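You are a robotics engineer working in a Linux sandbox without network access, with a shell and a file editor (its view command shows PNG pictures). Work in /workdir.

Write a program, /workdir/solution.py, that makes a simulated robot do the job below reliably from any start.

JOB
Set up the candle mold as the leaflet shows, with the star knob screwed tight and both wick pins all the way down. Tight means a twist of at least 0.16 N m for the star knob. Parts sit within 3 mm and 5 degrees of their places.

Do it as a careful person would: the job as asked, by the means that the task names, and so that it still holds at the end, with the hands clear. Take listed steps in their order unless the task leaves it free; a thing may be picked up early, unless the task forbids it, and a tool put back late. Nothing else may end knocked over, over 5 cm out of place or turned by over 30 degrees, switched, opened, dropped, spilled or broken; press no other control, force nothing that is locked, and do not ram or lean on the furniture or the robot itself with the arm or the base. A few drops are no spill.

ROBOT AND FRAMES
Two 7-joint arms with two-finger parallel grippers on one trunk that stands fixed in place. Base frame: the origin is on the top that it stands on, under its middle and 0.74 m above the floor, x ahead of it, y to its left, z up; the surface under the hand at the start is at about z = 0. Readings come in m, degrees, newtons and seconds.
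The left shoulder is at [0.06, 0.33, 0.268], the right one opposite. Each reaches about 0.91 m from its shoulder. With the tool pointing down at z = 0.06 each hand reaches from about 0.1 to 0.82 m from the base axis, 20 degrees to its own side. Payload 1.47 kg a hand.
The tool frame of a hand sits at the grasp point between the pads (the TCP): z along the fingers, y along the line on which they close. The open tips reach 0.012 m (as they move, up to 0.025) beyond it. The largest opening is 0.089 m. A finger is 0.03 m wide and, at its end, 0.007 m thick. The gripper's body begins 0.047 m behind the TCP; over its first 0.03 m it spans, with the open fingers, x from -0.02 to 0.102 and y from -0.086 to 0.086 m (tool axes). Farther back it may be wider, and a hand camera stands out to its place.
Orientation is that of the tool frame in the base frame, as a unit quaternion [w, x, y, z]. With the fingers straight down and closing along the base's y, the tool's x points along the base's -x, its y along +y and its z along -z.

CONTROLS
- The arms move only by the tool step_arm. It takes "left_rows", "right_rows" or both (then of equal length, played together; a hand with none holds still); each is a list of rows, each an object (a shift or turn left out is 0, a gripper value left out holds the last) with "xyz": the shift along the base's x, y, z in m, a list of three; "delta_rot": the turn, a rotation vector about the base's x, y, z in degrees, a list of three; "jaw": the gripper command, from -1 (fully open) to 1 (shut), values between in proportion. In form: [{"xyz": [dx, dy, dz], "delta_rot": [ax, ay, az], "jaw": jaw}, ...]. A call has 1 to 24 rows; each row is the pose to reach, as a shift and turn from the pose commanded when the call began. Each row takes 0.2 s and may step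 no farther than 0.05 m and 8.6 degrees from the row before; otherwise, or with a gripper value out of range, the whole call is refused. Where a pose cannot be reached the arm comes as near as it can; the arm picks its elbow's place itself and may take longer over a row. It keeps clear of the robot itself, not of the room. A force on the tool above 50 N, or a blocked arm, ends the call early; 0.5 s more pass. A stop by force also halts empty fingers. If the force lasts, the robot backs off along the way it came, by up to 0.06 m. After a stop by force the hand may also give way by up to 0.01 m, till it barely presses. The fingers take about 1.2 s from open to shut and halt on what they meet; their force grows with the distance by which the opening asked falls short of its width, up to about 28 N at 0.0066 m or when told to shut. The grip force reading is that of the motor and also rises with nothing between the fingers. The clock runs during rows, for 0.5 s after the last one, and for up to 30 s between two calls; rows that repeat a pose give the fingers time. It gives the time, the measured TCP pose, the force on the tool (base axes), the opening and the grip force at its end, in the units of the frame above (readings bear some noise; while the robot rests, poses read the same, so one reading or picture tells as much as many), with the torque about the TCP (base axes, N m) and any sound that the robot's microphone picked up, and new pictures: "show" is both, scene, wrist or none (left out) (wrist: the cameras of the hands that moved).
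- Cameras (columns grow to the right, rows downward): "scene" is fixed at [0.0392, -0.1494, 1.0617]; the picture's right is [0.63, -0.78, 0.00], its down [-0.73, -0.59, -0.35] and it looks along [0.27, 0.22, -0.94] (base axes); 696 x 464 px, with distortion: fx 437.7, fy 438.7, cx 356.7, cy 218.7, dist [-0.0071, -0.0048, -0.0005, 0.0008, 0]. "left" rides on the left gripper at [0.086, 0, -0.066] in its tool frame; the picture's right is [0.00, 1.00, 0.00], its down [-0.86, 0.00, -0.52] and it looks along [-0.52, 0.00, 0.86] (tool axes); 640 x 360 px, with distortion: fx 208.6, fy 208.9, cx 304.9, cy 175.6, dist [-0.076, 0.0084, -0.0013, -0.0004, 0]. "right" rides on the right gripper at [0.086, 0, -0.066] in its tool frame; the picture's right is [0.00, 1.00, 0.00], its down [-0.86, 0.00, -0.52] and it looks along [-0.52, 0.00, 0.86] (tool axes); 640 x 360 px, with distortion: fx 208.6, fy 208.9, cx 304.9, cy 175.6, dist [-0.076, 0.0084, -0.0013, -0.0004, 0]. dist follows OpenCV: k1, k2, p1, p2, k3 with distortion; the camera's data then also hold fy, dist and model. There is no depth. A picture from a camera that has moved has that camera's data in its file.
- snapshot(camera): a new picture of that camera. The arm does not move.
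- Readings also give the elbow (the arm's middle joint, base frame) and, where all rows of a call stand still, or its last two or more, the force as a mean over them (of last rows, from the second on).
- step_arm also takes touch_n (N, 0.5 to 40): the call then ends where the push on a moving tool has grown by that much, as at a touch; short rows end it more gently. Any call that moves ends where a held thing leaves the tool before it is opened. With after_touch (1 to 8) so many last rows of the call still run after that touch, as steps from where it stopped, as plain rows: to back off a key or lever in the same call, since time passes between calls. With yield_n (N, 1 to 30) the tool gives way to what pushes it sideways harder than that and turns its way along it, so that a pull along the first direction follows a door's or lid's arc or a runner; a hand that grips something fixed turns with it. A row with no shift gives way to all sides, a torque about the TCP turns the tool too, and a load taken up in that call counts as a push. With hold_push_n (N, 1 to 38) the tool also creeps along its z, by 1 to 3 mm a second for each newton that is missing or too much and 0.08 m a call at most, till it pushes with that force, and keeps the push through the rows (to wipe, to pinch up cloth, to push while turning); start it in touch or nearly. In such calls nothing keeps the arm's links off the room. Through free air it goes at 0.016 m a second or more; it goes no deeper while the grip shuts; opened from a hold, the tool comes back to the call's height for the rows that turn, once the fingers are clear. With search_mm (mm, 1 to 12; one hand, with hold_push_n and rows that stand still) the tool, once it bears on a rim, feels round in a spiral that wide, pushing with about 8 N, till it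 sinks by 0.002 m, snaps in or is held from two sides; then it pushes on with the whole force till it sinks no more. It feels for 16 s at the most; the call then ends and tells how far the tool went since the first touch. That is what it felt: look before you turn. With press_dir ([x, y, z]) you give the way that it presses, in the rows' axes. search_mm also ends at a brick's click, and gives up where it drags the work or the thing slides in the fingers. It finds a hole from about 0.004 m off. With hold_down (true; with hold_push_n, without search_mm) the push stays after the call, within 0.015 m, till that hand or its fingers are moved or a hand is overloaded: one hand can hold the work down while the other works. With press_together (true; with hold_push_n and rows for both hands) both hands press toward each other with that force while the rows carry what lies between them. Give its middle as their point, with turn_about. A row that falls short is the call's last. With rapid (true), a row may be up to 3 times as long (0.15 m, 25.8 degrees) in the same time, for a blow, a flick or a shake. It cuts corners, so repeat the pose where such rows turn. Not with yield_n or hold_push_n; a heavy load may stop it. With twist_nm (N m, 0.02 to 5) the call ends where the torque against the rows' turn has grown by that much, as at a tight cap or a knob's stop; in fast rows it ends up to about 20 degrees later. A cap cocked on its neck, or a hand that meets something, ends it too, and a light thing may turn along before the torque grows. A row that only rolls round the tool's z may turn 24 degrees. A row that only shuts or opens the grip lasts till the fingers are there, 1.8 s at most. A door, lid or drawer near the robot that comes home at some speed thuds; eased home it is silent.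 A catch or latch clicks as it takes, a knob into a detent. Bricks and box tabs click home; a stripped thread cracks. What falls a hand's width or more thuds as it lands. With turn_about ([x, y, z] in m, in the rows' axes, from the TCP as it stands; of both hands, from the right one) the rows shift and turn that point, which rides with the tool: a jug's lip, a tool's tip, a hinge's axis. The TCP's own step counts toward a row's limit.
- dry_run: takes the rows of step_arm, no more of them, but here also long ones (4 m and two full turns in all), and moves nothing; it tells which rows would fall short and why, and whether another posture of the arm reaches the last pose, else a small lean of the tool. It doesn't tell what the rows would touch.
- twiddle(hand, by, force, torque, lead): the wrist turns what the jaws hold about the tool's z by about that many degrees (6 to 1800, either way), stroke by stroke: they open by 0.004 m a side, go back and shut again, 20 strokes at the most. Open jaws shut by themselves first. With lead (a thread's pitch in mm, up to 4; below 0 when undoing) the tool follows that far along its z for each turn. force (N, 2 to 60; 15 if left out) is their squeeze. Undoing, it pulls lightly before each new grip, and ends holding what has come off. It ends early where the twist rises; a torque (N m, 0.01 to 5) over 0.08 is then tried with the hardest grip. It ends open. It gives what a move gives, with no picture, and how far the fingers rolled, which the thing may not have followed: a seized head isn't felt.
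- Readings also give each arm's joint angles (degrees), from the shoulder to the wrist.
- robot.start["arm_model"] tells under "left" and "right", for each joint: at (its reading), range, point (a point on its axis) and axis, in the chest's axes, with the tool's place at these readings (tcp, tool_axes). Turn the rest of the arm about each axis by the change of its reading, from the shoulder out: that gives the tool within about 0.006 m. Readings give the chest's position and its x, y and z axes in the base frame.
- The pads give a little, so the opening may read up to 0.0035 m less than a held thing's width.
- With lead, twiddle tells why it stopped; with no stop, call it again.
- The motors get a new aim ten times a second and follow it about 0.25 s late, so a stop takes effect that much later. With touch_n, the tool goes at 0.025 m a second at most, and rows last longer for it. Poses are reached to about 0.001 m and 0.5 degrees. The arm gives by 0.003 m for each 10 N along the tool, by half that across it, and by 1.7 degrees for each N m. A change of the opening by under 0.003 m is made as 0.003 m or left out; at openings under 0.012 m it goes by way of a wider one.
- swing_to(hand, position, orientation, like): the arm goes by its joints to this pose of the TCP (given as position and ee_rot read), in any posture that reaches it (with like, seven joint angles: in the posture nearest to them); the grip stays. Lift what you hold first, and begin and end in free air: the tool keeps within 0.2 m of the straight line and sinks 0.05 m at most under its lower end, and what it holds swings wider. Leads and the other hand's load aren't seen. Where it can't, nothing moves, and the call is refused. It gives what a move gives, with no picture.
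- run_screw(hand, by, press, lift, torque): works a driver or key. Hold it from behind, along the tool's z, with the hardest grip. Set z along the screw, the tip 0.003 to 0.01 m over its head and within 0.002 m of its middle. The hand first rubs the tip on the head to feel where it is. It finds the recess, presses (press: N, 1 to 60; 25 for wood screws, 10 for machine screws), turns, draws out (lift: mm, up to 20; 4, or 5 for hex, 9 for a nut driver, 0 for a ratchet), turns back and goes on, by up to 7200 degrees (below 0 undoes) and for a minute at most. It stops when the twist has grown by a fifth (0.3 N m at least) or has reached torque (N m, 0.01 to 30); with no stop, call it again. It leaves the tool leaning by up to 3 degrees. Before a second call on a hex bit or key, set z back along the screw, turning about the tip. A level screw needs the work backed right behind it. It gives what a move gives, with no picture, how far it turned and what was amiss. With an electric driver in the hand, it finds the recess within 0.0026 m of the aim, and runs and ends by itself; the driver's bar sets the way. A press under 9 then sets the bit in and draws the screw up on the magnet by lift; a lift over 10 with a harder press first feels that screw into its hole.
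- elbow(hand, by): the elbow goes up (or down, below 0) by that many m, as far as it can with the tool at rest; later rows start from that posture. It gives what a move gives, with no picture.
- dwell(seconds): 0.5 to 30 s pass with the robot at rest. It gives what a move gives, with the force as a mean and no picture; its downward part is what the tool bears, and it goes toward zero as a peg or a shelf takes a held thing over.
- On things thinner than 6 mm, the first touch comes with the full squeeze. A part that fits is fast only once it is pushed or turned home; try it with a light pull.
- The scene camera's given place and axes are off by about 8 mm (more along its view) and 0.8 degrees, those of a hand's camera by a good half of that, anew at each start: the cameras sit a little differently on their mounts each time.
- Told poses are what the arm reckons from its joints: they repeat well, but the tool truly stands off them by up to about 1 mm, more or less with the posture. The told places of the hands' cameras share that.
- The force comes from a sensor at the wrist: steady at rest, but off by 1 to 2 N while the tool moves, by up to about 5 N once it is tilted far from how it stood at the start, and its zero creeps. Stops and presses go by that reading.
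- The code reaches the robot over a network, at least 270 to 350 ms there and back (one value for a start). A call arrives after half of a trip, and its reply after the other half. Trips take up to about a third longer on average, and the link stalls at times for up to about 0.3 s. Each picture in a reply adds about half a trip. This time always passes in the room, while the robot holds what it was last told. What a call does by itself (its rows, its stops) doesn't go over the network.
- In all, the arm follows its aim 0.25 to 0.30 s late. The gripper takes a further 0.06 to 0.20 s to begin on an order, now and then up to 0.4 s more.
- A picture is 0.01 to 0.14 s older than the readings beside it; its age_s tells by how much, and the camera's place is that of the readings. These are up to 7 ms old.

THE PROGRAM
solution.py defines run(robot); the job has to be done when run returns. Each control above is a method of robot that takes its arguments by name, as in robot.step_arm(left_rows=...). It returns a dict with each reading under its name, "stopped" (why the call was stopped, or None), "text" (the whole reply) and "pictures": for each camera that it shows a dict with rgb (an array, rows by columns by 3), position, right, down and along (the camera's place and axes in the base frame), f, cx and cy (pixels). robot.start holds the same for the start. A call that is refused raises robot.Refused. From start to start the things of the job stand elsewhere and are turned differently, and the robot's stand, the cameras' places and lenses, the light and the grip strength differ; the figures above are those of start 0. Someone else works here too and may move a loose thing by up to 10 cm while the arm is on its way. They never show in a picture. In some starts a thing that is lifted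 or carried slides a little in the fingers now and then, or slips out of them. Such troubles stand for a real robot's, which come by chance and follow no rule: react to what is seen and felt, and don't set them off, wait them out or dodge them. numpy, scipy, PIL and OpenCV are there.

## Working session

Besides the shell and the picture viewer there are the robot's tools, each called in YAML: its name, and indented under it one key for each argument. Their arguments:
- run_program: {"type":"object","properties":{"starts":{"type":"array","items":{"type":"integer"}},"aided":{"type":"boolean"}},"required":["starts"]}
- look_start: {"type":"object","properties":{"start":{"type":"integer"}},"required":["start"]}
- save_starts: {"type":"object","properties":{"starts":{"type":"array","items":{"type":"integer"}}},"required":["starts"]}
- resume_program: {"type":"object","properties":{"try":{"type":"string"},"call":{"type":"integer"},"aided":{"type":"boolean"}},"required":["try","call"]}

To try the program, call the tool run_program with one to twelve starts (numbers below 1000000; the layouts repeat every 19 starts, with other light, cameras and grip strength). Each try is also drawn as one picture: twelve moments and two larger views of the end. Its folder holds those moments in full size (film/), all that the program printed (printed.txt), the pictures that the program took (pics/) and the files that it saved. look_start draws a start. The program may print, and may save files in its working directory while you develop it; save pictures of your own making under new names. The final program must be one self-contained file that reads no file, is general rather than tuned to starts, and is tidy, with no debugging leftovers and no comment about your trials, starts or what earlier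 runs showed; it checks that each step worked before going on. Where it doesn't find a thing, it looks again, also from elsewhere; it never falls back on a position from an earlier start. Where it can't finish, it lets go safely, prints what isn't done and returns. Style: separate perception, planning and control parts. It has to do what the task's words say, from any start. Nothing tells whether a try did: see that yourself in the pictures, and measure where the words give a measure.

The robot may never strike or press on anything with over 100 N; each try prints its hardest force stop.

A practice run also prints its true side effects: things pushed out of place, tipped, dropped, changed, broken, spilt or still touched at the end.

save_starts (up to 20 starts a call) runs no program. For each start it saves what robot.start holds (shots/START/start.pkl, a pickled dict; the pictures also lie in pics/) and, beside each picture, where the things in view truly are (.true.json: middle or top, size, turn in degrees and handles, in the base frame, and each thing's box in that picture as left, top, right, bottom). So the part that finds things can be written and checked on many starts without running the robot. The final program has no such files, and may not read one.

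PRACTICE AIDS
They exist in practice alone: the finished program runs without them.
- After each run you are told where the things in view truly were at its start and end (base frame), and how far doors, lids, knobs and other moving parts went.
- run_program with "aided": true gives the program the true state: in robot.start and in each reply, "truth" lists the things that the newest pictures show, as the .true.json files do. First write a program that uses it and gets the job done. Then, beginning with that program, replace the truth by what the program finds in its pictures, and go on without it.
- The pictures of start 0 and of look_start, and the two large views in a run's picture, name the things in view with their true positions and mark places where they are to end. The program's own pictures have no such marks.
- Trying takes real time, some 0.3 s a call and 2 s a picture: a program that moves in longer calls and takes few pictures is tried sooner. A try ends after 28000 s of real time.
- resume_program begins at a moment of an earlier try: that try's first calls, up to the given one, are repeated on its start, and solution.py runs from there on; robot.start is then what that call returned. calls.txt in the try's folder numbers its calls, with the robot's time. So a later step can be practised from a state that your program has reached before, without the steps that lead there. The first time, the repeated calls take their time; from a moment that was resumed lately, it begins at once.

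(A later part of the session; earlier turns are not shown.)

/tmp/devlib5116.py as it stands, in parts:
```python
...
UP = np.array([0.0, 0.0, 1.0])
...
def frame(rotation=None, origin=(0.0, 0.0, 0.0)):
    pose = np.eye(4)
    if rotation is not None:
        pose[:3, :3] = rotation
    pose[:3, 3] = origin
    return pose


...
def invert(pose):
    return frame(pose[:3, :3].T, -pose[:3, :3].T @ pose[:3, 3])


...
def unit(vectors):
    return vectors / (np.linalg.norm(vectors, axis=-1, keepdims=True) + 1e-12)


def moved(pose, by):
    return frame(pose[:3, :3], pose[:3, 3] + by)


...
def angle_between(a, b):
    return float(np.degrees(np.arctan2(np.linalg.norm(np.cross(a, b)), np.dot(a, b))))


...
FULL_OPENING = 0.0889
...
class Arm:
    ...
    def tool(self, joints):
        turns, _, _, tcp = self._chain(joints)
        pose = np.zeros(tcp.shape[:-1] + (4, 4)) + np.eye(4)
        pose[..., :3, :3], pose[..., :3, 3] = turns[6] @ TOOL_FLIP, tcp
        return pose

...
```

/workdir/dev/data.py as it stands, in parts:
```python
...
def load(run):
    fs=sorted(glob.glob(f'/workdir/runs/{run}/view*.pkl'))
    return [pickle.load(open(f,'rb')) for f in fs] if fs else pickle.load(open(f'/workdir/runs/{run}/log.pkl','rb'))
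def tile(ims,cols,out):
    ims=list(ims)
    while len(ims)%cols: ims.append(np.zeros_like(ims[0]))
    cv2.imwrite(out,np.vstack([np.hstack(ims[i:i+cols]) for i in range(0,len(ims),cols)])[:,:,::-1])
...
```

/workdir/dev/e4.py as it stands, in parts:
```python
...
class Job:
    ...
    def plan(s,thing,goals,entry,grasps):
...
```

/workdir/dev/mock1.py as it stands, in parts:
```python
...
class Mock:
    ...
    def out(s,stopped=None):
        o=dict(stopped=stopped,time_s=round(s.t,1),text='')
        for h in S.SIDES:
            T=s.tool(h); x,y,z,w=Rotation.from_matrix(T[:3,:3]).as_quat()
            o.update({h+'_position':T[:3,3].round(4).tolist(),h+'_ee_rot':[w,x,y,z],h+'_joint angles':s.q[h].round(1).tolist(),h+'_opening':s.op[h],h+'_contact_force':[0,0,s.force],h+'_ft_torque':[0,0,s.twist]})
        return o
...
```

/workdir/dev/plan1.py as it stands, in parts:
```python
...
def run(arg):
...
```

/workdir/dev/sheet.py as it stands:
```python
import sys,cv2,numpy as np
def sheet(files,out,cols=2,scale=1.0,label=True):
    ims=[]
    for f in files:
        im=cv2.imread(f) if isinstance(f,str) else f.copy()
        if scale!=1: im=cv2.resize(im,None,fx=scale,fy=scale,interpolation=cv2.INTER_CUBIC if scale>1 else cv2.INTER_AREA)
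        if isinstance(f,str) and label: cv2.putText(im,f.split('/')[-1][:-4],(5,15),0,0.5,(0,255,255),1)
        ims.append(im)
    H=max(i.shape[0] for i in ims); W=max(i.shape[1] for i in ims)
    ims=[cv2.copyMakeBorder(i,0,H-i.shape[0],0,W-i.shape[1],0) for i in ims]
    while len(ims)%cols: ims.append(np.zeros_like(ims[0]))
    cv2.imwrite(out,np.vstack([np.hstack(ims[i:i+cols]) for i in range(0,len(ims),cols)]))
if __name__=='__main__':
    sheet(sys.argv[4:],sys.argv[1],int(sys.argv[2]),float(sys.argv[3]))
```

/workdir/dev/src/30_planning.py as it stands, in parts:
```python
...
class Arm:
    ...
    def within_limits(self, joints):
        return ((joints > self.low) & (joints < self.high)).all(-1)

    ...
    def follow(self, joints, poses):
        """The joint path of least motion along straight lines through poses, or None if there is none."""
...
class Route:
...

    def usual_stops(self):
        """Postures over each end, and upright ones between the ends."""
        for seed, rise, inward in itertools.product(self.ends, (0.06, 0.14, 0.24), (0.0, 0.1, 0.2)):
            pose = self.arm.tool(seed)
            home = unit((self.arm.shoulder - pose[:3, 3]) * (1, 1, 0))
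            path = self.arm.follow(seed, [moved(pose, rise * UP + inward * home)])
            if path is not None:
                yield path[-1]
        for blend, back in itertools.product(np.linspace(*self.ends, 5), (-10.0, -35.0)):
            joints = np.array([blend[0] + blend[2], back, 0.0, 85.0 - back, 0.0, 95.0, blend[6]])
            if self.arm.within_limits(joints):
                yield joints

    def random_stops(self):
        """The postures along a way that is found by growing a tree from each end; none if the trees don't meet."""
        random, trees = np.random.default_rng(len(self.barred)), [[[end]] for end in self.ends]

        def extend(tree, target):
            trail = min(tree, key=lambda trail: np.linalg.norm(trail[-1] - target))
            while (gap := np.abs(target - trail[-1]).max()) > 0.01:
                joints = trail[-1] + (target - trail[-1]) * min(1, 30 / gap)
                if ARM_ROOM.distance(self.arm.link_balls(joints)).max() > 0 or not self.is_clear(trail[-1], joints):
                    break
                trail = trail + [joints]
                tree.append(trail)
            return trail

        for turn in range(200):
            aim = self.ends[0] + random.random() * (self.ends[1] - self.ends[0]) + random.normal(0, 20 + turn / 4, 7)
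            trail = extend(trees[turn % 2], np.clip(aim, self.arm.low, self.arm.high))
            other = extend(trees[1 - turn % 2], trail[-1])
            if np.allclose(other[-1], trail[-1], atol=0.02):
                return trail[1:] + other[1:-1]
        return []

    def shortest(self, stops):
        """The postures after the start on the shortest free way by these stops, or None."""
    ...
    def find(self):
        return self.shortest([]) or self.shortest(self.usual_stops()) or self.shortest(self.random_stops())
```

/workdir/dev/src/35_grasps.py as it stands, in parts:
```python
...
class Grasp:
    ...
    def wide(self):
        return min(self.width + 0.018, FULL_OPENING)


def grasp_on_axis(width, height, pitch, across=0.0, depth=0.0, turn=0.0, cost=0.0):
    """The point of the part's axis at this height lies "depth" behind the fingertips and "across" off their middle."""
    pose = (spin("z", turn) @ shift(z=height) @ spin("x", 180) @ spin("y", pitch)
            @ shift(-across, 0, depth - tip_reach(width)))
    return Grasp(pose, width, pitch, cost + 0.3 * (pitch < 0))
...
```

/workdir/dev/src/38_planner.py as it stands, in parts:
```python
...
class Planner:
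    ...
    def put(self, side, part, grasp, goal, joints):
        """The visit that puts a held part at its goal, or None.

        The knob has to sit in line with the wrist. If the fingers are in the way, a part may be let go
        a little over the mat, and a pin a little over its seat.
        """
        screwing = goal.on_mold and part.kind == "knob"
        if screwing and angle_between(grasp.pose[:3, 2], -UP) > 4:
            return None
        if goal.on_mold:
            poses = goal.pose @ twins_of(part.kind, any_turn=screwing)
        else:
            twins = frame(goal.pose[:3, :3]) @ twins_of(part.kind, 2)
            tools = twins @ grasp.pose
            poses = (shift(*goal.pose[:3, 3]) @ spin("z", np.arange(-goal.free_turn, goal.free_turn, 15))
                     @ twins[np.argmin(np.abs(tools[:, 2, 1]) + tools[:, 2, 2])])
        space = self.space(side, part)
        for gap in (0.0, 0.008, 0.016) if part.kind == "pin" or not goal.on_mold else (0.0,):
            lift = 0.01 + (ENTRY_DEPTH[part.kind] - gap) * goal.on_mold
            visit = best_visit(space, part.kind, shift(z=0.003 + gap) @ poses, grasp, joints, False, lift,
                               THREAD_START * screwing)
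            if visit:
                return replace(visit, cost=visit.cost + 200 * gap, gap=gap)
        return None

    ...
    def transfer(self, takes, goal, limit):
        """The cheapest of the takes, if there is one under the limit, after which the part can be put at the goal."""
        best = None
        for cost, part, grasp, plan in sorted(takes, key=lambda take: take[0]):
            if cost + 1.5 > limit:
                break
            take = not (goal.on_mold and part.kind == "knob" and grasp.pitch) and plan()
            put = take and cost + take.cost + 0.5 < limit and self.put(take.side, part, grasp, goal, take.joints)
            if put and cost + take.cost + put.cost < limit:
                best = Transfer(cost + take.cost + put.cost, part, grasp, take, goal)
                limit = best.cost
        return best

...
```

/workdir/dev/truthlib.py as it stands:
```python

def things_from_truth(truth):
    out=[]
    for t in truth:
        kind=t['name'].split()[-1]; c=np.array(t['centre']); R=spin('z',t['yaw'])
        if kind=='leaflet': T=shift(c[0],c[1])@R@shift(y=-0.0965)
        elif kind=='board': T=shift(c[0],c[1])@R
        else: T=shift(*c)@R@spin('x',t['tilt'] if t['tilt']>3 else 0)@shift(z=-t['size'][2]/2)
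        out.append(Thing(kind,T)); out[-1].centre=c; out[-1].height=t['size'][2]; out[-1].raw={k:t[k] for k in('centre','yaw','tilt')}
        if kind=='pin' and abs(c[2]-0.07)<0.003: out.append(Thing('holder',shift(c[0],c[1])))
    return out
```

```bash
cd /workdir; cat dev/mock1.py; cat dev/plan1.py
```

```text
"""Offline closed-loop mock: kinematics, crude contacts, flat renderer. usage: mock1.py start[:trouble] ..."""
import sys,pickle,json,time,glob,cv2,numpy as np
sys.path.insert(0,'/workdir/dev')
from data import S
from scipy.spatial.transform import Rotation
TILT={(8,'seal'):178,(10,'seal'):-2,(13,'knob'):-10,(16,'seal'):87,(18,'knob'):23}
def all_truth(st):
    d={}
    for k in (st%19,st%19+19):
      for f in glob.glob(f'/workdir/shots/{k}/pics/*.true.json'):
        for x in json.load(open(f))['things']: d[(x['name'],tuple(np.round(x['centre'],2)))]=x
    return list(d.values())
PAINT=dict(metal=(150,150,150),red=(190,40,35),yellow=(235,200,70),slate=(55,57,65),blue=(40,110,210),pale=(225,225,222)); PAINT['not mat']=(165,140,115)
class Mock:
    class Refused(Exception): pass
    def __init__(s,st,trouble='',seed=0):
        s.rng=np.random.default_rng(st+1000*seed); s.trouble=trouble
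        s.start=pickle.load(open(f'/workdir/shots/{st}/start.pkl','rb')); s.things=[]
        for t in S.things_from_truth(all_truth(st)):
            if any(u.kind==t.kind and np.linalg.norm(u.middle-t.middle)<0.02 for u in s.things): continue
            if t.kind in('seal','knob') and t.tilt>3:
                h=TILT.get((st%19,t.kind))
                if h is None:
                    b=min([u for u in S.things_from_truth(all_truth(st)) if u.kind=='board'],key=lambda u:np.linalg.norm(u.middle-t.centre)); d=t.centre-b.middle; h=np.degrees(np.arctan2(d[1],d[0])); h=90*round(h/90)
                t.pose=S.shift(*t.centre)@S.spin('z',h)@S.spin('y',t.raw['tilt'])@S.spin('z',30)@S.shift(z=-t.height/2)
            s.things.append(t)
        B=[t for t in s.things if t.kind=='board']; b0=[t for t in s.things if t.kind=='base'][0]
        if len(B)==1:
            c=np.mean([t.middle for t in s.things if t.kind=='pin'],0); s.things.append(S.Thing('board',S.shift(*(c*(1,1,0)))@S.spin('z',0)@S.shift(*(-c*(1,1,0)))@B[0].pose)); d=S.unit((c-B[0].middle)*(1,1,0)); ax=np.eye(3)[np.abs(d).argmax()]*np.sign(d[np.abs(d).argmax()]); s.things[-1].pose=S.moved(B[0].pose,ax*0.45)
        s.base=[t for t in s.things if t.kind=='base'][0]; s.base.pose=S.moved(s.base.pose,(0,0,-s.base.pose[2,3]))
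        s.table=(-0.1,0.65,-0.5,0.7) if s.base.pose[0,3]<0.35 else (-0.1,1.05,-0.39,0.38)
        s.arms={h:S.Arm(h,s.start) for h in S.SIDES}; s.q={h:np.array(s.start[h+'_joint angles']) for h in S.SIDES}; s.op={h:0.0889 for h in S.SIDES}
        s.mount={h:S.Mount(np.array([0.086,0,-0.066]),S.nudged(np.eye(4),s.rng.normal(size=6)*np.r_[[0.004]*3,[0.007]*3],np.zeros(3))) for h in S.SIDES}
        s.held={}; s.t=0; s.force=0; s.twist=0; s.knob=None; s.seated=[]; s.pics=0; s.carried=0; s.log=[]; s.side='left'
        s.start.update(s.out()); s.start['pictures']={h:s.picture(h,False) for h in S.SIDES}
    def tool(s,h): return s.arms[h].tool(s.q[h])
    def out(s,stopped=None):
        o=dict(stopped=stopped,time_s=round(s.t,1),text='')
        for h in S.SIDES:
            T=s.tool(h); x,y,z,w=Rotation.from_matrix(T[:3,:3]).as_quat()
            o.update({h+'_position':T[:3,3].round(4).tolist(),h+'_ee_rot':[w,x,y,z],h+'_joint angles':s.q[h].round(1).tolist(),h+'_opening':s.op[h],h+'_contact_force':[0,0,s.force],h+'_ft_torque':[0,0,s.twist]})
        return o
    def picture(s,h,draw=True):
        T=s.tool(h); R=T[:3,:3]@np.array([[0,1,0],[-0.8572,0,-0.515],[-0.515,0,0.8572]]).T
        p=dict(position=S.carry(T,[0.086,0,-0.066]),right=R[:,0],down=R[:,1],along=R[:,2],f=208.6,fy=208.6,cx=305.,cy=176.,dist=[0]*5,rgb=np.zeros((360,640,3),np.uint8))
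        if not draw: return p
        V=S.View(p,s.mount[h],T,s.op[h]); im=np.zeros((1080,1920,3),np.uint8); im[:]=(140,105,75); C=S.invert(V.camera); eye=V.camera[:3,3]
        def fill(P,col):
            L=S.carry(C,P)
            if L[:,2].max()<0.02: return
            if L[:,2].min()<0.02:
                a=L[L[:,2]>=0.02][:,None]; b=L[L[:,2]<0.02][None]; L=np.vstack([a[:,0],(a+(b-a)*((a[...,2:]-0.02)/(a[...,2:]-b[...,2:]))).reshape(-1,3)])
            u=((L[:,:2]/L[:,2:]*208.6+(305,176))+0.5)*3-0.5
            cv2.fillConvexPoly(im,np.int32(np.round(cv2.convexHull(np.float32(u))*16)),col,8,4)
        fill(S.lattice(s.table[:2],s.table[2:],(0,)),(70,113,108)); items=[]
        for t in s.things:
            if t.kind in('board','base'):
                if t.kind=='board': fill(t.points(),PAINT['not mat']); continue
                fill(S.carry(t.pose,S.slab(0.17,0.076,0.01,0,0.012)),(120,120,120)); fill(S.carry(t.pose,S.RIMS['base'][0][0]),(225,225,228))
                for r in S.RIMS['base'][1:]: fill(S.carry(t.pose,r[0]),(175,175,178))
            for i,(paint,l) in enumerate(S.LUMPS[t.kind]):
                P=S.carry(t.pose,l); lv=1 if t.kind=='seal' and t in s.seated else 0
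                items.append((np.linalg.norm(P.mean(0)-eye)+lv-0.2*(t.kind in('yoke','knob','pin') and P[:,2].mean()>0.1)-0.1*(t.kind in('knob','pin') and P[:,2].mean()>0.118),P,PAINT[paint],t if i==len(S.LUMPS[t.kind])-1 or t.kind=='yoke' else None))
        for so in V.hand: items.append((np.linalg.norm(so.pose[:3,3]-eye)-0.3,so.surface(),(35,35,35),None))
        for _,P,col,t in sorted(items,key=lambda x:-x[0]):
            fill(P,col)
            if t and t.kind!='base':
                for rim,face,side in S.RIMS.get(t.kind,[]):
                    R_=S.carry(t.pose,rim)
                    if face*t.pose[:3,2]@(eye-R_.mean(0))>0: fill(R_,(240,240,240) if side>0 else (25,22,22))
        im=cv2.GaussianBlur(cv2.resize(im,(640,360),interpolation=cv2.INTER_AREA),(0,0),0.6)
        p['rgb']=np.uint8(np.clip(im+s.rng.normal(size=im.shape)*2,0,255)); s.pics+=1; s.last=p['rgb']
        return p
    def snapshot(s,camera): s.t+=0.5; return dict(pictures={camera:s.picture(camera)},stopped=None)
    def sync(s):
        for h,(t,pl) in s.held.items():
            if t is not s.knob: t.pose=s.tool(h)@pl
    def check(s,h,path,what):
        held=s.held.get(h); T=s.arms[h].tool(path)
        near=[t for t in s.things if not(held and t is held[0])]
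        sp=S.Space(s.arms[h],[x for t in near for x in t.solids()],s.arms[S.OTHER[h]],s.q[S.OTHER[h]]); sp.other_radii=sp.other_radii-0.06
        g=min(sp.hand_gaps(T,s.op[h]).min()+0.002,sp.link_gaps(path).min()+0.01)
        if held and what=='swing': g=min(g,sp.load_gaps(T,S.Thing(held[0].kind,held[1])).min()+0.003)
        if g<-0.0025: print(f'   !! collision {what} {h} {g*1000:.1f} mm at t={s.t:.0f}')
    def events(s,h,goal):
        kind,_,what=s.trouble.partition('.')
        if h in s.held and s.held[h][0].kind==kind and what.startswith('drop'):
            t,_=s.held.pop(h); s.op[h]=0; s.trouble=''; att=what[4:] or '0'
            R=S.spin('z',s.rng.uniform(0,360))@(S.spin('x',float(att)) if kind=='yoke' else S.spin('y',float(att))@S.spin('z',30))
            for _ in range(200):
                p=t.middle*(1,1,0)+s.rng.normal(size=3)*(0.08,0.08,0); u=S.Thing(kind,R); u.pose=S.moved(R,p-u.middle*(1,1,0)-(0,0,u.points()[:,2].min()))
                if all(x.distance(u.points()).min()>0.005 for o in s.things if o is not t for x in o.solids()) and s.table[2]+0.08<p[1]<s.table[3]-0.08 and 0.2<p[0]<s.table[1]-0.08: break
            t.pose=u.pose; print('   [dropped at',p.round(2),']'); return 'the thing left the hand'
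        if h in s.held and s.held[h][0].kind==kind and what=='slide':
            t,pl=s.held[h]; s.held[h]=(t,S.invert(s.tool(h))@S.moved(t.pose,(0,0,-0.004))); s.trouble=''; print('   [slid]')
        if what=='move':
            for t in s.things:
                if t.kind==kind and t not in s.seated and np.linalg.norm((t.middle-goal)[:2])<0.06 and goal[2]<0.3 and (kind!='base' or h in s.held):
                    for _ in range(200):
                        a=s.rng.uniform(0,6.3); d=s.rng.uniform(0.03,0.1); N=S.nudged(np.eye(4),np.array([d*np.cos(a),d*np.sin(a),0,0,0,s.rng.normal()*0.3]),t.middle*(1,1,0)); u=S.Thing(kind,N@t.pose)
                        if kind!='base': u.pose[2,3]-=u.points()[:,2].min()
                        P=np.vstack([x.surface() for x in u.solids()])
                        if all(x.distance(P).min()>0.005 for o in s.things if o is not t and o not in s.seated for x in o.solids()) and u.middle[0]>0.17:
                            t.pose=u.pose
                            for o in s.seated if kind=='base' else (): o.pose=N@o.pose
                            print('   [moved by %.0f mm]'%(d*1000)); break
                    s.trouble=''; break
    def swing_to(s,hand,position,orientation,like):
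        path=np.linspace(s.q[hand],like,20); s.check(hand,path,'swing'); s.t+=1.5+np.abs(path[0]-path[-1]).max()/60
        s.q[hand]=np.array(like); s.sync(); st=s.events(hand,np.array(position)); s.sync(); return s.out(st)
    def floor(s,t):
        """lowest height for the held thing's lowest point"""
        P=t.points(); low=P[P[:,2]<P[:,2].min()+0.001].mean(0); end=t.pose[:3,3] if t.tilt<90 else S.carry(t.pose,[0,0,S.TUBE_LENGTH]); loc=S.carry(S.invert(s.base.pose),end)
        if abs(loc[0])<0.085 and abs(loc[1])<0.038:
            e=np.hypot(abs(loc[0])-(0 if t.kind in('yoke','knob') else 0.045),loc[1]); s.err=e; ok=e<{'tube':0.002,'seal':0.002}.get(t.kind,0.0013)
            return S.SEAT_HEIGHT[t.kind]+(0 if ok and t.kind!='knob' else S.ENTRY_DEPTH[t.kind]),ok
        return 0.0,False
    def goto(s,h,poses):
        path=s.arms[h].follow(s.q[h],poses)
        if path is None:
            lo,hi=s.arms[h].low.copy(),s.arms[h].high.copy(); s.arms[h].low=lo-5; s.arms[h].high=hi+5; path=s.arms[h].follow(s.q[h],poses); s.arms[h].low,s.arms[h].high=lo,hi
        if path is None: print('   !! fell short',h,s.t); return
        s.check(h,path,'move'); s.q[h]=path[-1]; s.sync()
    def step_arm(s,**k):
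        st=None; s.force=0; s.twist=0
        for h in S.SIDES:
            rows=k.get(h+'_rows')
            if rows is None: continue
            assert 1<=len(rows)<=24,len(rows)
            X=np.array([[0]*6]+[list(r.get('xyz',[0,0,0]))+list(r.get('delta_rot',[0,0,0])) for r in rows],float); d=np.diff(X,axis=0); T=s.tool(h)
            assert np.linalg.norm(d[:,:3],axis=1).max()<=0.05 and (np.linalg.norm(d[:,3:],axis=1).max()<=8.6 or np.abs(np.cross(d[:,3:],T[:3,2])).max()<0.01 and np.abs(d[:,3:]).max()<=24)
            s.t+=0.9+0.2*len(rows)
            ps=[S.frame(Rotation.from_rotvec(x[3:],degrees=True).as_matrix()@T[:3,:3],T[:3,3]+x[:3]) for x in X[1:]]
            held=s.held.get(h)
            if 'hold_push_n' in k and not X[:,3:].any(): ps=[S.moved(T,(0,0,-0.01))]
            if held and held[0] is s.knob:
                if X[-1,2]>0 and not X[-1,3:].any(): s.force=-3; continue
                if s.tight and 'twist_nm' in k: s.twist=0.23; st='the torque grew'; continue
            elif held and ps[-1][2,3]<T[2,3]:
                u=S.Thing(held[0].kind,ps[-1]@held[1]); f,ok=s.floor(u); over=f-u.points()[:,2].min()
                if over>0:
                    if 'touch_n' not in k and 'hold_push_n' not in k: print('   !! rammed',over)
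                    ps=[S.moved(ps[-1],(0,0,over))]; st='touch'; s.log.append(f'{held[0].kind[:2]}{s.err*1000:.1f}') if f>0 and 'touch_n' in k else 0
            if held and held[0].kind=='knob' and s.knob is None and 'hold_push_n' in k and X[-1,3:].any() and s.floor(held[0])[1]: s.knob=held[0]; s.tight=False
            if 'jaw' in rows[-1]:
                s.t+=1; want=(1-rows[-1]['jaw'])/2*0.0889
                if want>s.op[h]:
                    s.op[h]=want
                    if held:
                        t=s.held.pop(h)[0]; f,ok=s.floor(t); t.pose=S.moved(t.pose,(0,0,(f-t.points()[:,2].min()) if t is not s.knob else 0))
                        if ok and t not in s.seated:
                            loc=S.invert(s.base.pose)@t.pose; t.pose=s.base.pose@S.nearest_twin(t.kind,S.seat_of(t.kind,0 if t.kind in('yoke','knob') else np.sign(loc[0,3])),loc,t.kind=='knob'); s.seated.append(t)
                        elif not ok and t.tilt<(60 if t.kind=='seal' else 25): t.pose=S.shift(*t.pose[:2,3],f)@S.spin('z',S.heading(t.pose))
                        elif not ok: print('   [left tilted %.0f]'%t.tilt)
                elif not held:
                    old=s.op[h]; s.op[h]=want; best=None
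                    for t in s.things if want==0 else ():
                        if t.kind in S.SEAT_HEIGHT:
                            P=S.lattice(np.linspace(-0.015,0.015,7),np.arange(-old/2,old/2,0.0005),(0.006,0.012,0.018)); ins=np.min([x.distance(S.carry(T,P)) for x in t.solids()],0)<0
                            if ins.any(): best=(t,P[ins,1].min(),P[ins,1].max())
                    if best:
                        t,a,b=best; s.op[h]=b-a if t.kind!='knob' else 0.032; s.held[h]=(t,S.shift(y=-(a+b)/2)@S.invert(T)@t.pose); s.sync()
                        if t in s.seated and t is not s.knob: s.seated.remove(t)
            s.goto(h,ps)
        return s.out(st)
    def twiddle(s,hand,by,lead,torque):
        s.t+=110; assert s.knob; T=s.tool(hand); s.held.pop(hand,None); s.op[hand]=0.048; d=s.knob.pose[2,3]-S.SEAT_HEIGHT['knob']
        s.knob.pose=s.base.pose@S.seat_of('knob',0)@S.spin('z',S.heading(T)-S.heading(s.base.pose)); s.goto(hand,[S.moved(T,(0,0,-d))]); s.tight=True
        return s.out('the twist at the wrist rose to the torque asked for')
if __name__=='__main__':
    for a in sys.argv[1:]:
        st,_,tr=a.partition(':'); m=Mock(int(st),tr); t0=time.time(); print('==',a,flush=True); J=S.Job(m); plans=[]
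        take=J.take
        def logged(t): plans.append(f'{t.part.kind[:2]}:{t.take.side[0]}{t.grasp.pitch}({t.cost:.0f})'+'*'*(not t.goal.on_mold)); take(t)
        J.take=logged; J.assemble(); J.finish()
        print('  ',' '.join(plans),'|',' '.join(m.log),f'| seated {len(m.seated)} sim {m.t:.0f} pics {m.pics} cpu {time.time()-t0:.0f}',flush=True); cv2.imwrite('/tmp/last.png',m.last[:,:,::-1])
"""planning-only test: plan1.py layout[:variant] ...   variant: rN random layout N; kind=attitude drop"""
import sys,time,numpy as np
from mock1 import Mock,S
def scatter(m,t,rng,att,near=None):
    for _ in range(500):
        R=S.spin('z',rng.uniform(0,360))@(S.spin('x',att) if t.kind=='yoke' else S.spin('y',att)@S.spin('z',30))
        c=(near if near is not None else t.middle)*(1,1,0); d=rng.normal(size=3)*(0.06,0.06,0); u=S.Thing(t.kind,R); u.pose=S.moved(R,c+d-u.middle*(1,1,0)-(0,0,u.points()[:,2].min()))
        P=np.vstack([x.surface() for x in u.solids()])
        for b in m.things:
            if b.kind=='board' and b.solids()[0].distance(P*(1,1,0)+(0,0,0.004)).max()<0: u.pose[2,3]+=0.0091; P[:,2]+=0.0091
        if all(x.distance(P).min()>(0 if o.kind=='board' else 0.012) for o in m.things if o is not t for x in o.solids()) and m.table[2]+0.07<u.middle[1]<m.table[3]-0.07 and 0.15<u.middle[0]<min(0.85,m.table[1]-0.07): t.pose=u.pose; return
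def run(arg):
    st,_,var=arg.partition(':'); m=Mock(int(st)); t0=time.process_time(); out=[]; first=[]
    if var.startswith('r'):
        rng=np.random.default_rng(int(var[1:])*100+int(st)); b=max([t for t in m.things if t.kind=='board'],key=lambda b:-min(np.linalg.norm(b.middle-k.middle) for k in m.things if k.kind=='knob'))
        for k,atts in (('seal',[0]),('tube',[0,0,90]),('knob',[0,0,0,54,90])):
            t=min([t for t in m.things if t.kind==k],key=lambda t:np.linalg.norm(t.middle-b.middle)); scatter(m,t,rng,rng.choice(atts),b.middle)
    elif var:
        k,_,att=var.partition('='); att,_,seed=att.partition('/'); rng=np.random.default_rng(int(seed or 0)*100+int(st)); t=[t for t in m.things if t.kind==k][-1]; scatter(m,t,rng,float(att),(t.middle+m.base.middle)/2); first=[k]
    sc=S.Scene([a.column(0.065) for a in m.arms.values()]); sc.things=m.things; x0,x1,y0,y1=m.table
    sc.bare_spots=S.lattice(np.arange(0.14,x1-0.04,0.02),np.arange(y0+0.04,y1-0.04,0.02),(0,))
    P=S.Planner(m.arms,sc,m.q.get); m.q.update(P.rest)
    def swing(h,q,load=None):
        r=S.Route(P.space(h,other_joints=m.q[S.OTHER[h]]),m.q[h],q,0.06,load,[]).find()
        if r is None: out.append('NOWAY')
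        elif len(r)>3: out.append(f'~{len(r)}')
        m.q[h]=q
    for step in S.STEPS:
        quick=first and step[0] not in first
        for k in range(6):
            seat=S.Goal(m.base.pose@S.seat_of(*step),True); t1=time.process_time()
            if quick: part=sc.of_kind(step[0])[0]; break
            try: tr=P.fetch(sc.of_kind(step[0]),seat)
            except S.Trouble: out.append(f'FAIL:{step[0]}[{time.process_time()-t1:.0f}s]'); part=min(sc.of_kind(step[0]),key=lambda t:-t.tilt); print('   ',part.kind,part.middle.round(3),round(part.tilt),round(np.degrees(np.arctan2(part.pose[1,2],part.pose[0,2])))); break
            h=tr.take.side; part=tr.part; dt=time.process_time()-t1
            out.append(f'{step[0][:2]}:{h[0]}{tr.grasp.pitch}({tr.cost:.0f})'+'*'*(not tr.goal.on_mold)+(f'[{dt:.0f}s]' if dt>6 else ''))
            if np.abs(m.q[S.OTHER[h]]-P.rest[S.OTHER[h]]).max()>1: swing(S.OTHER[h],P.rest[S.OTHER[h]])
            swing(h,tr.take.joints); m.q[h]=m.arms[h].follow(m.q[h],tr.take.way_in[1:]+tr.take.way_out)[-1] if m.arms[h].follow(m.q[h],tr.take.way_in[1:]+tr.take.way_out) is not None else m.q[h]
            sc.held=part; put=P.put(h,part,tr.grasp,tr.goal,m.q[h])
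            if put is None: out.append('NOPUT'); sc.held=None; break
            swing(h,put.joints,S.Thing(part.kind,S.invert(tr.grasp.pose))); sc.held=None
            part.pose=put.way_in[-1]@S.invert(tr.grasp.pose); part.pose[2,3]-=part.points()[:,2].min(); q=m.arms[h].follow(m.q[h],put.way_in[1:]+put.way_out); m.q[h]=m.q[h] if q is None else q[-1]
            if tr.goal.on_mold: break
            out[-1]+=f'{part.tilt:.0f}' if part.tilt>2 else ''
        else: out.append('LOOP')
        sc.things.remove(part); m.base.fitted.append(S.Thing(step[0],S.seat_of(*step)))
    print(arg,' '.join(out),f'cpu {time.process_time()-t0:.0f}',flush=True)
for a in sys.argv[1:]: run(a)
```

```bash
cd /workdir/dev; python3 - <<'E'
s=open('plan1.py').read()
s=s.replace("""        elif len(r)>3: out.append(f'~{len(r)}')
""","""        elif load is not None:
            Q=np.vstack([np.linspace(a,b,12) for a,b in zip([m.q[h]]+r,r)]); X=m.arms[h].tool(Q)[:,:3,3]; up=X[:,2].max()-max(X[0,2],X[-1,2]); ln=np.linalg.norm(np.diff(X,axis=0),axis=1).sum()
            out[-1]+=f'<{len(r)} {up*100:.0f} {ln*100:.0f} j{np.abs(np.diff(Q,axis=0)).max(1).sum():.0f}>'; STAT.append((up,ln))
        elif len(r)>3: out.append(f'~{len(r)}')
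""").replace("def run(arg):","STAT=[]\ndef run(arg):")+"print('loaded',len(STAT),'mean rise/len',np.mean(STAT,0).round(3),'high',sum(u>0.1 for u,_ in STAT))\n"
open('plan1.py','w').write(s)
E
export OMP_NUM_THREADS=1; (python3 plan1.py 0 1 2 3 4 5 6 7 8 > /tmp/pa.txt 2>&1 &) ; timeout 560 python3 plan1.py 9 10 11 13 14 15 16 17 18 > /tmp/pb.txt 2>&1; cat /tmp/pa.txt /tmp/pb.txt
```

```text
0 se:r10(3)[9s]<1 3 27 j55> se:r-30(6)[6s]<2 6 22 j73> tu:r10(1)<1 1 16 j53> tu:r60(6)[20s]<2 18 55 j84> yo:r0(3)<1 1 17 j54> kn:r0(6)<2 24 81 j146> pi:r0(1)<1 1 11 j41> pi:l0(1)<1 1 17 j44> cpu 44
1 se:l10(3)<1 0 14 j88> se:r0(2)<1 0 17 j66> tu:l0(1)<1 4 37 j60> tu:l20(2)<1 3 33 j93> yo:r10(4)<2 6 30 j54> kn:l0(1)<1 1 31 j100> pi:l0(1)<1 0 9 j53> pi:l0(1)<1 0 15 j21> cpu 10
2 se:l0(2)<1 0 14 j38> se:l10(3)<2 6 25 j73> tu:l0(1)<1 1 22 j42> tu:r10(1)<1 1 23 j50> yo:r0(2)<1 0 23 j31> kn:l20(5)*<1 0 25 j41> kn:l0(1)<1 0 13 j111> pi:l0(1)<1 0 13 j23> pi:r0(1)<1 1 11 j36> cpu 5
3 se:l0(2)<1 0 18 j31> se:r0(2)<1 0 14 j75> tu:l0(1)<1 1 26 j53> tu:r-45(6)<2 6 40 j74> yo:r0(3)<1 1 27 j31> kn:l0(1)<1 0 22 j79> pi:l0(1)<1 1 17 j25> pi:l0(1)<1 0 9 j19> cpu 11
4 se:l0(2)<1 0 13 j15> se:r0(2)<1 1 20 j70> tu:l0(1)<1 2 21 j66> tu:r-45(7)<2 20 58 j109> yo:r0(2)<1 0 23 j18> kn:l0(1)<1 1 23 j70> pi:l0(1)<1 0 12 j27> pi:r0(1)<1 1 13 j43> cpu 8
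5 se:l0(3)<1 3 27 j120> se:l10(3)<1 1 22 j46> tu:l0(1)<1 4 37 j66> tu:l20(1)<1 3 31 j85> yo:r10(4)<2 6 29 j50> kn:l0(1)<1 0 30 j41> pi:l0(1)<1 0 8 j53> pi:l0(1)<1 0 16 j21> cpu 6
6 se:l0(2)<1 0 16 j25> se:r10(2)<1 0 17 j78> tu:l0(1)<1 2 25 j54> tu:l20(2)<2 6 28 j46> yo:l0(2)<1 2 27 j52> kn:l10(3)*<3 14 51 j122> kn:l0(1)<1 0 13 j46> pi:l0(1)<1 1 16 j28> pi:r0(1)<1 0 9 j66> cpu 6
7 se:l0(3)<1 3 31 j54> se:r-30(7)[7s]<2 6 22 j81> tu:l0(1)<1 3 31 j65> tu:r10(1)<1 2 26 j67> yo:r0(3)<1 1 18 j56> kn:l0(1)<1 1 22 j61> pi:r0(1)<1 1 13 j45> pi:l0(1)<1 1 16 j27> cpu 19
8 se:l10(4)[49s]<1 1 28 j53> se:r-30(7)[8s]<2 6 22 j74> tu:r10(1)<2 14 37 j63> tu:r-40(6)[23s]<2 20 77 j203> yo:r0(3)<1 1 19 j57> kn:l0(1)<1 2 25 j75> pi:r0(1)<1 1 13 j44> pi:l0(1)<1 1 16 j27> cpu 88
loaded 74 mean rise/len [0.03 0.24] high 6
9 se:l0(2)<1 0 15 j11> se:r10(2)<1 0 16 j65> tu:l0(1)<1 2 23 j78> tu:l30(3)<1 2 31 j80> yo:l0(2)<1 1 23 j44> kn:l10(4)*<2 24 62 j54> kn:r0(1)<1 0 19 j124> pi:l0(1)<1 0 13 j38> pi:r0(1)<1 1 12 j89> cpu 8
10 se:r10(3)<1 2 40 j135> se:l-30(7)[11s]<1 2 21 j41> tu:r10(1)<1 1 17 j54> tu:l-60(6)[29s]<2 21 61 j102> yo:r0(3)<1 1 17 j55> kn:r0(6)<2 23 79 j147> pi:r0(1)<1 1 12 j101> pi:l0(1)<1 1 17 j68> cpu 54
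11 se:l0(2)<1 0 13 j34> se:r10(3)<1 0 22 j100> tu:l0(1)<1 2 22 j46> tu:r10(1)<1 1 18 j50> yo:r0(2)<2 6 29 j35> kn:l10(4)*<2 6 34 j36> kn:r0(1)<1 0 16 j44> pi:l0(1)<1 0 12 j22> pi:r0(1)<1 1 12 j40> cpu 7
13 se:l0(2)<1 0 15 j10> se:r0(2)<1 1 20 j49> tu:l0(1)<1 2 22 j72> tu:l10(1)<1 0 19 j48> yo:l0(2)<1 2 23 j44> kn:r105(9)*<2 24 82 j208>54 kn:r0(6)<1 0 17 j114> pi:l0(1)<1 0 13 j32> pi:r0(1)<1 1 12 j41> cpu 11
14 se:l0(4)[16s]<1 2 29 j44> se:r-30(7)[7s]<2 6 23 j74> tu:r10(1)<2 14 37 j64> tu:r60(6)[25s]<2 20 59 j155> yo:r0(3)<1 1 19 j57> kn:l0(1)<1 3 32 j74> pi:r0(1)<1 1 13 j44> pi:l0(1)<1 1 15 j26> cpu 58
15 se:l10(4)[14s]<1 1 31 j41> se:r-30(7)[9s]<2 6 22 j74> tu:r10(1)<1 1 17 j55> tu:r60(6)[26s]<2 18 54 j85> yo:r0(3)<1 1 18 j56> kn:l0(1)<1 3 35 j89> pi:r0(1)<1 1 12 j41> pi:l0(1)<1 1 16 j31> cpu 56
16 se:l10(3)<1 0 16 j86> se:r10(3)<1 0 19 j25> tu:l0(1)<1 2 28 j46> tu:l20(2)<1 3 34 j94> yo:r10(4)<1 1 25 j56> kn:l0(1)<1 0 30 j30> pi:l0(1)<1 1 11 j52> pi:l0(1)<1 0 13 j18> cpu 7
17 se:r0(2)<1 1 27 j66> se:l0(3)<1 0 21 j141> tu:l0(1)<1 1 20 j44> tu:r-50(6)<2 20 60 j86> yo:r0(2)<1 0 22 j23> kn:r10(5)*<1 1 20 j68> kn:r0(1)<1 0 16 j47> pi:l0(1)<1 0 11 j20> pi:r0(1)<1 1 13 j42> cpu 8
18 se:l-10(4)[17s]<1 2 37 j52> se:r-30(7)[9s]<2 6 22 j76> tu:l0(1)<1 5 41 j70> tu:r10(1)<1 2 25 j69> yo:r0(3)<1 1 17 j54> kn:l-90(5)*[8s]<1 1 12 j85>90 kn:r75(5)*[9s]<1 0 7 j10>90 kn:r60(9)*[34s]<2 6 22 j90> kn:l0(1)<1 6 41 j97> pi:r0(1)<1 0 11 j45> pi:l0(1)<1 1 19 j31> cpu 85
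loaded 79 mean rise/len [0.034 0.247] high 8
```

```bash
cd /workdir/dev; cp -r src src_bak_012; python3 - <<'E'
import re
p='src/30_planning.py'; s=open(p).read()
old=s[s.index('    def usual_stops(self):'):s.index('    def random_stops(self):')]
new='''    def low_stops(self):
        """Postures a little over the ends and the straight line between them, or beside that line."""
        for share, rise, outward in itertools.product((0, 0.25, 0.5, 0.75, 1), (0.025, 0.06), (0.0, 0.08)):
            seed, place = ((1 - share) * start + share * end for start, end in (self.ends, self.end_places))
            place = place + rise * UP + outward * unit(place * (1, 1, 0))
            path = self.arm.follow(seed, [frame(self.arm.tool(seed)[:3, :3], place)])
            if path is not None:
                yield path[-1]

    def high_stops(self):
        """Postures high over each end, and upright ones between the ends."""
        for seed, rise, inward in itertools.product(self.ends, (0.06, 0.14, 0.24), (0.0, 0.1, 0.2)):
            pose = self.arm.tool(seed)
            home = unit((self.arm.shoulder - pose[:3, 3]) * (1, 1, 0))
            path = self.arm.follow(seed, [moved(pose, rise * UP + inward * home)])
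            if path is not None:
                yield path[-1]
        for blend, back in itertools.product(np.linspace(*self.ends, 5), (-10.0, -35.0)):
            joints = np.array([blend[0] + blend[2], back, 0.0, 85.0 - back, 0.0, 95.0, blend[6]])
            if self.arm.within_limits(joints):
                yield joints

'''
s=s.replace(old,new)
s=s.replace('''        return self.shortest([]) or self.shortest(self.usual_stops()) or self.shortest(self.random_stops())''','''        """The first free way among ever more roundabout ones; a load is kept low if it can be."""
        choices = [list] + [self.low_stops] * bool(self.load) + [self.high_stops, self.random_stops]
        return next(filter(None, (self.shortest(stops()) for stops in choices)), None)''')
open(p,'w').write(s)
p='src/38_planner.py'; s=open(p).read()
s=s.replace('''        if screwing and angle_between(grasp.pose[:3, 2], -UP) > 4:
            return None
''','''        if screwing and not grasp.in_line:
            return None
''').replace('''part.kind == "knob" and grasp.pitch) and plan()''','''part.kind == "knob" and not grasp.in_line) and plan()''')
open(p,'w').write(s)
p='src/35_grasps.py'; s=open(p).read()
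s=s.replace('''        return min(self.width + 0.018, FULL_OPENING)
''','''        return min(self.width + 0.018, FULL_OPENING)

    @property
    def in_line(self):
        """Whether a roll of the hand turns the part about its own axis."""
        return angle_between(self.pose[:3, 2], -UP) < 4 and np.linalg.norm(invert(self.pose)[:2, 3]) < 0.003
''')
open(p,'w').write(s)
E
export OMP_NUM_THREADS=1; (python3 plan1.py 0 1 2 3 4 5 6 7 8 > /tmp/pa.txt 2>&1 &) ; timeout 560 python3 plan1.py 9 10 11 13 14 15 16 17 18 > /tmp/pb.txt 2>&1; cat /tmp/pa.txt /tmp/pb.txt | sed -E 's/[a-z]{2}:[lr]-?[0-9]+\([0-9]+\)\*?(\[[0-9]+s\])?<1 [^>]*>//g'
```

```text
0  se:r-30(6)[6s]<2 2 15 j70>  tu:r60(6)[21s]<2 2 37 j80>  kn:r0(6)<2 7 47 j138>   cpu 42
1     yo:r10(4)<2 2 24 j51>    cpu 7
2  se:l10(3)<2 2 18 j65>        cpu 5
3    tu:r-45(6)<2 2 30 j70>     cpu 9
4    tu:r-45(7)<3 2 32 j87>     cpu 6
5     yo:r10(4)<2 2 23 j47>    cpu 5
6    tu:l20(2)<2 6 25 j41>  kn:l10(3)*<3 14 51 j122>    cpu 6
7  se:r-30(7)[7s]<2 2 15 j77>       cpu 19
8  se:r-30(7)[6s]<2 2 15 j71> tu:r10(1)<2 2 21 j56> tu:r-40(6)[19s]<2 3 41 j203>     cpu 63
loaded 74 mean rise/len [0.015 0.215] high 1
9      kn:l10(4)*<2 2 26 j21>    cpu 7
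10    tu:l-60(6)[34s]<3 4 43 j86>  kn:r0(6)<2 11 51 j140>   cpu 54
11     yo:r0(2)<2 2 23 j26> kn:l10(4)*<2 2 28 j26>    cpu 6
13      kn:r105(9)*<2 6 51 j208>54     cpu 15
14  se:r-30(7)[7s]<2 2 16 j71> tu:r10(1)<2 2 22 j57> tu:r60(6)[19s]<2 20 59 j155>     cpu 47
15  se:r-30(7)[7s]<2 2 15 j71>  tu:r60(6)[20s]<2 4 34 j85>     cpu 40
16         cpu 7
17    tu:r-50(6)<2 4 35 j76>      cpu 7
18  se:r-30(7)<2 2 15 j73>    90 90 kn:r60(9)*[30s]<2 2 13 j86>    cpu 69
loaded 80 mean rise/len [0.017 0.217] high 2
```

```bash
cd /workdir/dev; grep "^13 \|^18 " /tmp/pb.txt; for r in 19 29 26; do grep -n -B12 -A8 "no free way" ../runs/012_start$r/log.txt | cut -c1-170 | head -24; done
```

```text
13 se:l0(2)<1 0 15 j10> se:r0(2)<1 1 20 j49> tu:l0(1)<1 2 22 j72> tu:l10(1)<1 0 19 j48> yo:l0(2)<1 2 23 j44> kn:r105(9)*<2 6 51 j208>54 kn:l-20(7)*<1 0 10 j87> kn:l0(1)<1 0 11 j79> pi:l0(1)<1 0 13 j32> pi:r0(1)<1 1 12 j41> cpu 15
18 se:l-10(4)[14s]<1 2 37 j52> se:r-30(7)<2 2 15 j73> tu:l0(1)<1 5 41 j70> tu:r10(1)<1 2 25 j69> yo:r0(3)<1 1 17 j54> kn:l-90(5)*[7s]<1 1 12 j85>90 kn:r75(5)*[6s]<1 0 7 j10>90 kn:r60(9)*[30s]<2 2 13 j86> kn:l0(1)<1 6 41 j97> pi:r0(1)<1 0 11 j45> pi:l0(1)<1 1 19 j31> cpu 69
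291->> take ('kn:r0', 5.9)
292-   c141 t292 step_ r 1x jaw=-0.12  -> [260.0, 129.4, 185.2] F[0.5, -0.1, 0.3] Tz0.0 op50.3 
293-   c142 t294 swing r   -> [446.0, 88.9, 308.8] F[0.9, -0.9, -0.1] Tz0.08 op50.3 
294-   REFUSED swing_to it found no way there; nothing moved
295-   c143 t296 swing r   -> [445.9, 90.0, 370.4] F[0.5, -0.7, 0.4] Tz0.07 op50.3 
296-   REFUSED swing_to it found no way there; nothing moved
297-   c144 t298 swing r   -> [445.9, 90.4, 430.8] F[0.8, -0.5, 0.1] Tz0.04 op50.3 
298-   REFUSED swing_to it found no way there; nothing moved
299-   c145 t300 swing r   -> [445.7, 90.8, 492.1] F[0.5, -0.5, 0.0] Tz0.05 op50.3 
300-   REFUSED swing_to it found no way there; nothing moved
301-   c146 t302 swing r   -> [378.1, 17.0, 551.1] F[0.6, -0.8, 0.1] Tz0.06 op50.3 
302-   REFUSED swing_to it found no way there; nothing moved
303:!! take Barred no free way was found for the right arm
304->> fetch 
305-<< fetch 63
306->> take ('kn:l10*', 4.7)
307-   c147 t307 step_ l 1x jaw=-0.12  -> [199.8, 600.8, 399.6] F[0.0, 0.0, -0.1] Tz0.01 op50.0 
308-   c148 t310 swing r   -> [305.9, -474.9, 398.9] F[0.1, 0.0, 0.5] Tz-0.01 op50.3 
309-   c149 t311 swing r   -> [200.0, -600.5, 400.7] F[0.4, -0.4, 0.2] Tz0.01 op50.3 
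310-   c150 t314 swing l   -> [466.0, 260.2, 426.2] F[-0.5, 0.0, -0.4] Tz0.01 op50.0 
311-   c151 t316 swing l   -> [178.8, -153.0, 175.3] F[0.2, 0.0, -0.1] Tz0.01 op50.0 
266->> fetch 
267-<< fetch 70
268->> take ('kn:r0', 5.9)
269-   c134 t292 step_ r 1x jaw=-0.12  -> [259.0, 124.2, 184.8] F[-0.5, -0.1, 0.1] Tz0.01 op50.4 
270-   c135 t294 swing r   -> [425.6, 97.9, 299.6] F[-0.7, -0.4, 0.3] Tz0.02 op50.4 
271-   REFUSED swing_to it found no way there; nothing moved
272-   c136 t296 swing r   -> [425.6, 97.8, 359.4] F[-0.5, -0.2, 0.2] Tz0.0 op50.4 
273-   REFUSED swing_to it found no way there; nothing moved
274-   REFUSED swing_to it found no way there; nothing moved
275-   c137 t298 swing r   -> [426.4, 97.6, 421.0] F[-0.3, -0.2, 0.1] Tz0.01 op50.4 
276-   REFUSED swing_to it found no way there; nothing moved
277-   REFUSED swing_to it found no way there; nothing moved
278:!! take Barred no free way was found for the right arm
279->> fetch 
280-<< fetch 74
281->> take ('kn:l-10*', 4.3)
282-   c138 t304 step_ l 1x jaw=-0.12  -> [199.5, 599.9, 399.8] F[0.4, 0.0, 0.3] Tz0.0 op49.6 
283-   c139 t306 swing r   -> [307.6, -472.8, 398.5] F[-0.5, -0.4, 0.6] Tz0.0 op50.4 
284-   c140 t309 swing r   -> [200.2, -600.0, 399.7] F[-0.4, -0.2, 0.0] Tz0.01 op50.4 
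285-   c141 t312 swing l   -> [466.5, 270.8, 425.9] F[0.4, 0.2, 0.1] Tz0.0 op49.6 
286-   c142 t315 swing l   -> [180.8, -184.0, 175.1] F[0.5, 0.1, 0.3] Tz0.0 op49.6 
80-<< fetch 84
81->> take ('se:l0', 9.6)
82-   c51 t158 swing l   -> [439.3, 119.1, 244.8] F[-0.2, -0.4, 0.0] Tz0.03 op68.4 
83-   REFUSED swing_to it found no way there; nothing moved
84-   c52 t160 swing l   -> [439.4, 119.1, 304.6] F[0.2, -0.6, 0.1] Tz0.04 op68.4 
85-   REFUSED swing_to it found no way there; nothing moved
86-   c53 t162 swing l   -> [440.2, 119.6, 364.1] F[0.2, -0.5, -0.3] Tz0.04 op68.4 
87-   REFUSED swing_to it found no way there; nothing moved
88-   c54 t164 swing l   -> [440.6, 120.7, 423.2] F[0.1, -0.8, -0.1] Tz0.07 op68.4 
89-   REFUSED swing_to it found no way there; nothing moved
90-   c55 t166 swing l   -> [440.9, 120.7, 483.0] F[0.2, -0.6, -0.3] Tz0.05 op68.4 
91-   REFUSED swing_to it found no way there; nothing moved
92:!! take Barred no free way was found for the left arm
93->> fetch 
94-<< fetch 132
95->> take ('se:r-30*', 9.9)
96-   c56 t198 step_ r 1x jaw=-0.53  -> [199.1, -600.1, 399.8] F[0.4, 0.1, 0.4] Tz0.01 op67.9 
97-   c57 t201 swing l   -> [199.5, 599.7, 399.8] F[-0.2, -0.4, 0.4] Tz0.0 op68.4 
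98-   c58 t205 swing r   -> [465.7, -262.8, 426.2] F[0.2, 0.1, 0.5] Tz0.0 op67.9 
99-   c59 t208 swing r   -> [194.8, 219.0, 175.8] F[0.3, -0.2, 0.5] Tz0.02 op67.9 
100->> look_at 
```

```bash
cd /workdir/dev; cat > s1.py <<'E'
from data import *
V=load('012_start34'); ims=[]
for i in (20,21,22,23):
    v=V[i]; print(i+1,[(t['name'],t['centre'],t['tilt']) for t in v['truth'] if 'seal' in t['name']]); ims.append(v['pic']['rgb'])
V=load('012_start23')
for i in (36,37):
    v=V[i]; print(i+1,[(t['name'],t['centre'],t['tilt'],t['yaw']) for t in v['truth'] if 'yoke' in t['name'] or 'leaf' in t['name']]); ims.append(v['pic']['rgb'])
tile(ims,2,'/tmp/a.png')
E
python3 s1.py
```

```text
21 [('mold seal', [0.184, 0.195, 0.154], 0), ('mold seal', [0.254, 0.079, 0.02], 2)]
22 [('mold seal', [-0.658, -0.055, -0.656], 92), ('mold seal', [0.254, 0.079, 0.02], 2)]
23 [('mold seal', [-0.74, 0.123, -0.731], 0), ('mold seal', [0.254, 0.079, 0.02], 2)]
24 [('mold seal', [-0.74, 0.123, -0.731], 0), ('mold seal', [0.254, 0.079, 0.02], 2)]
37 [('mold yoke', [0.275, 0.032, 0.155], 0, 0.0), ('yoke board', [0.275, -0.04, 0.025], 0, 0.0), ('candle mold leaflet', [0.562, 0.195, 0.133], 0, -5.0)]
38 [('mold yoke', [0.288, 0.243, 0.011], 179, -17.0), ('yoke board', [0.275, -0.04, 0.025], 0, 0.0), ('candle mold leaflet', [0.562, 0.195, 0.133], 0, -5.0)]
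```

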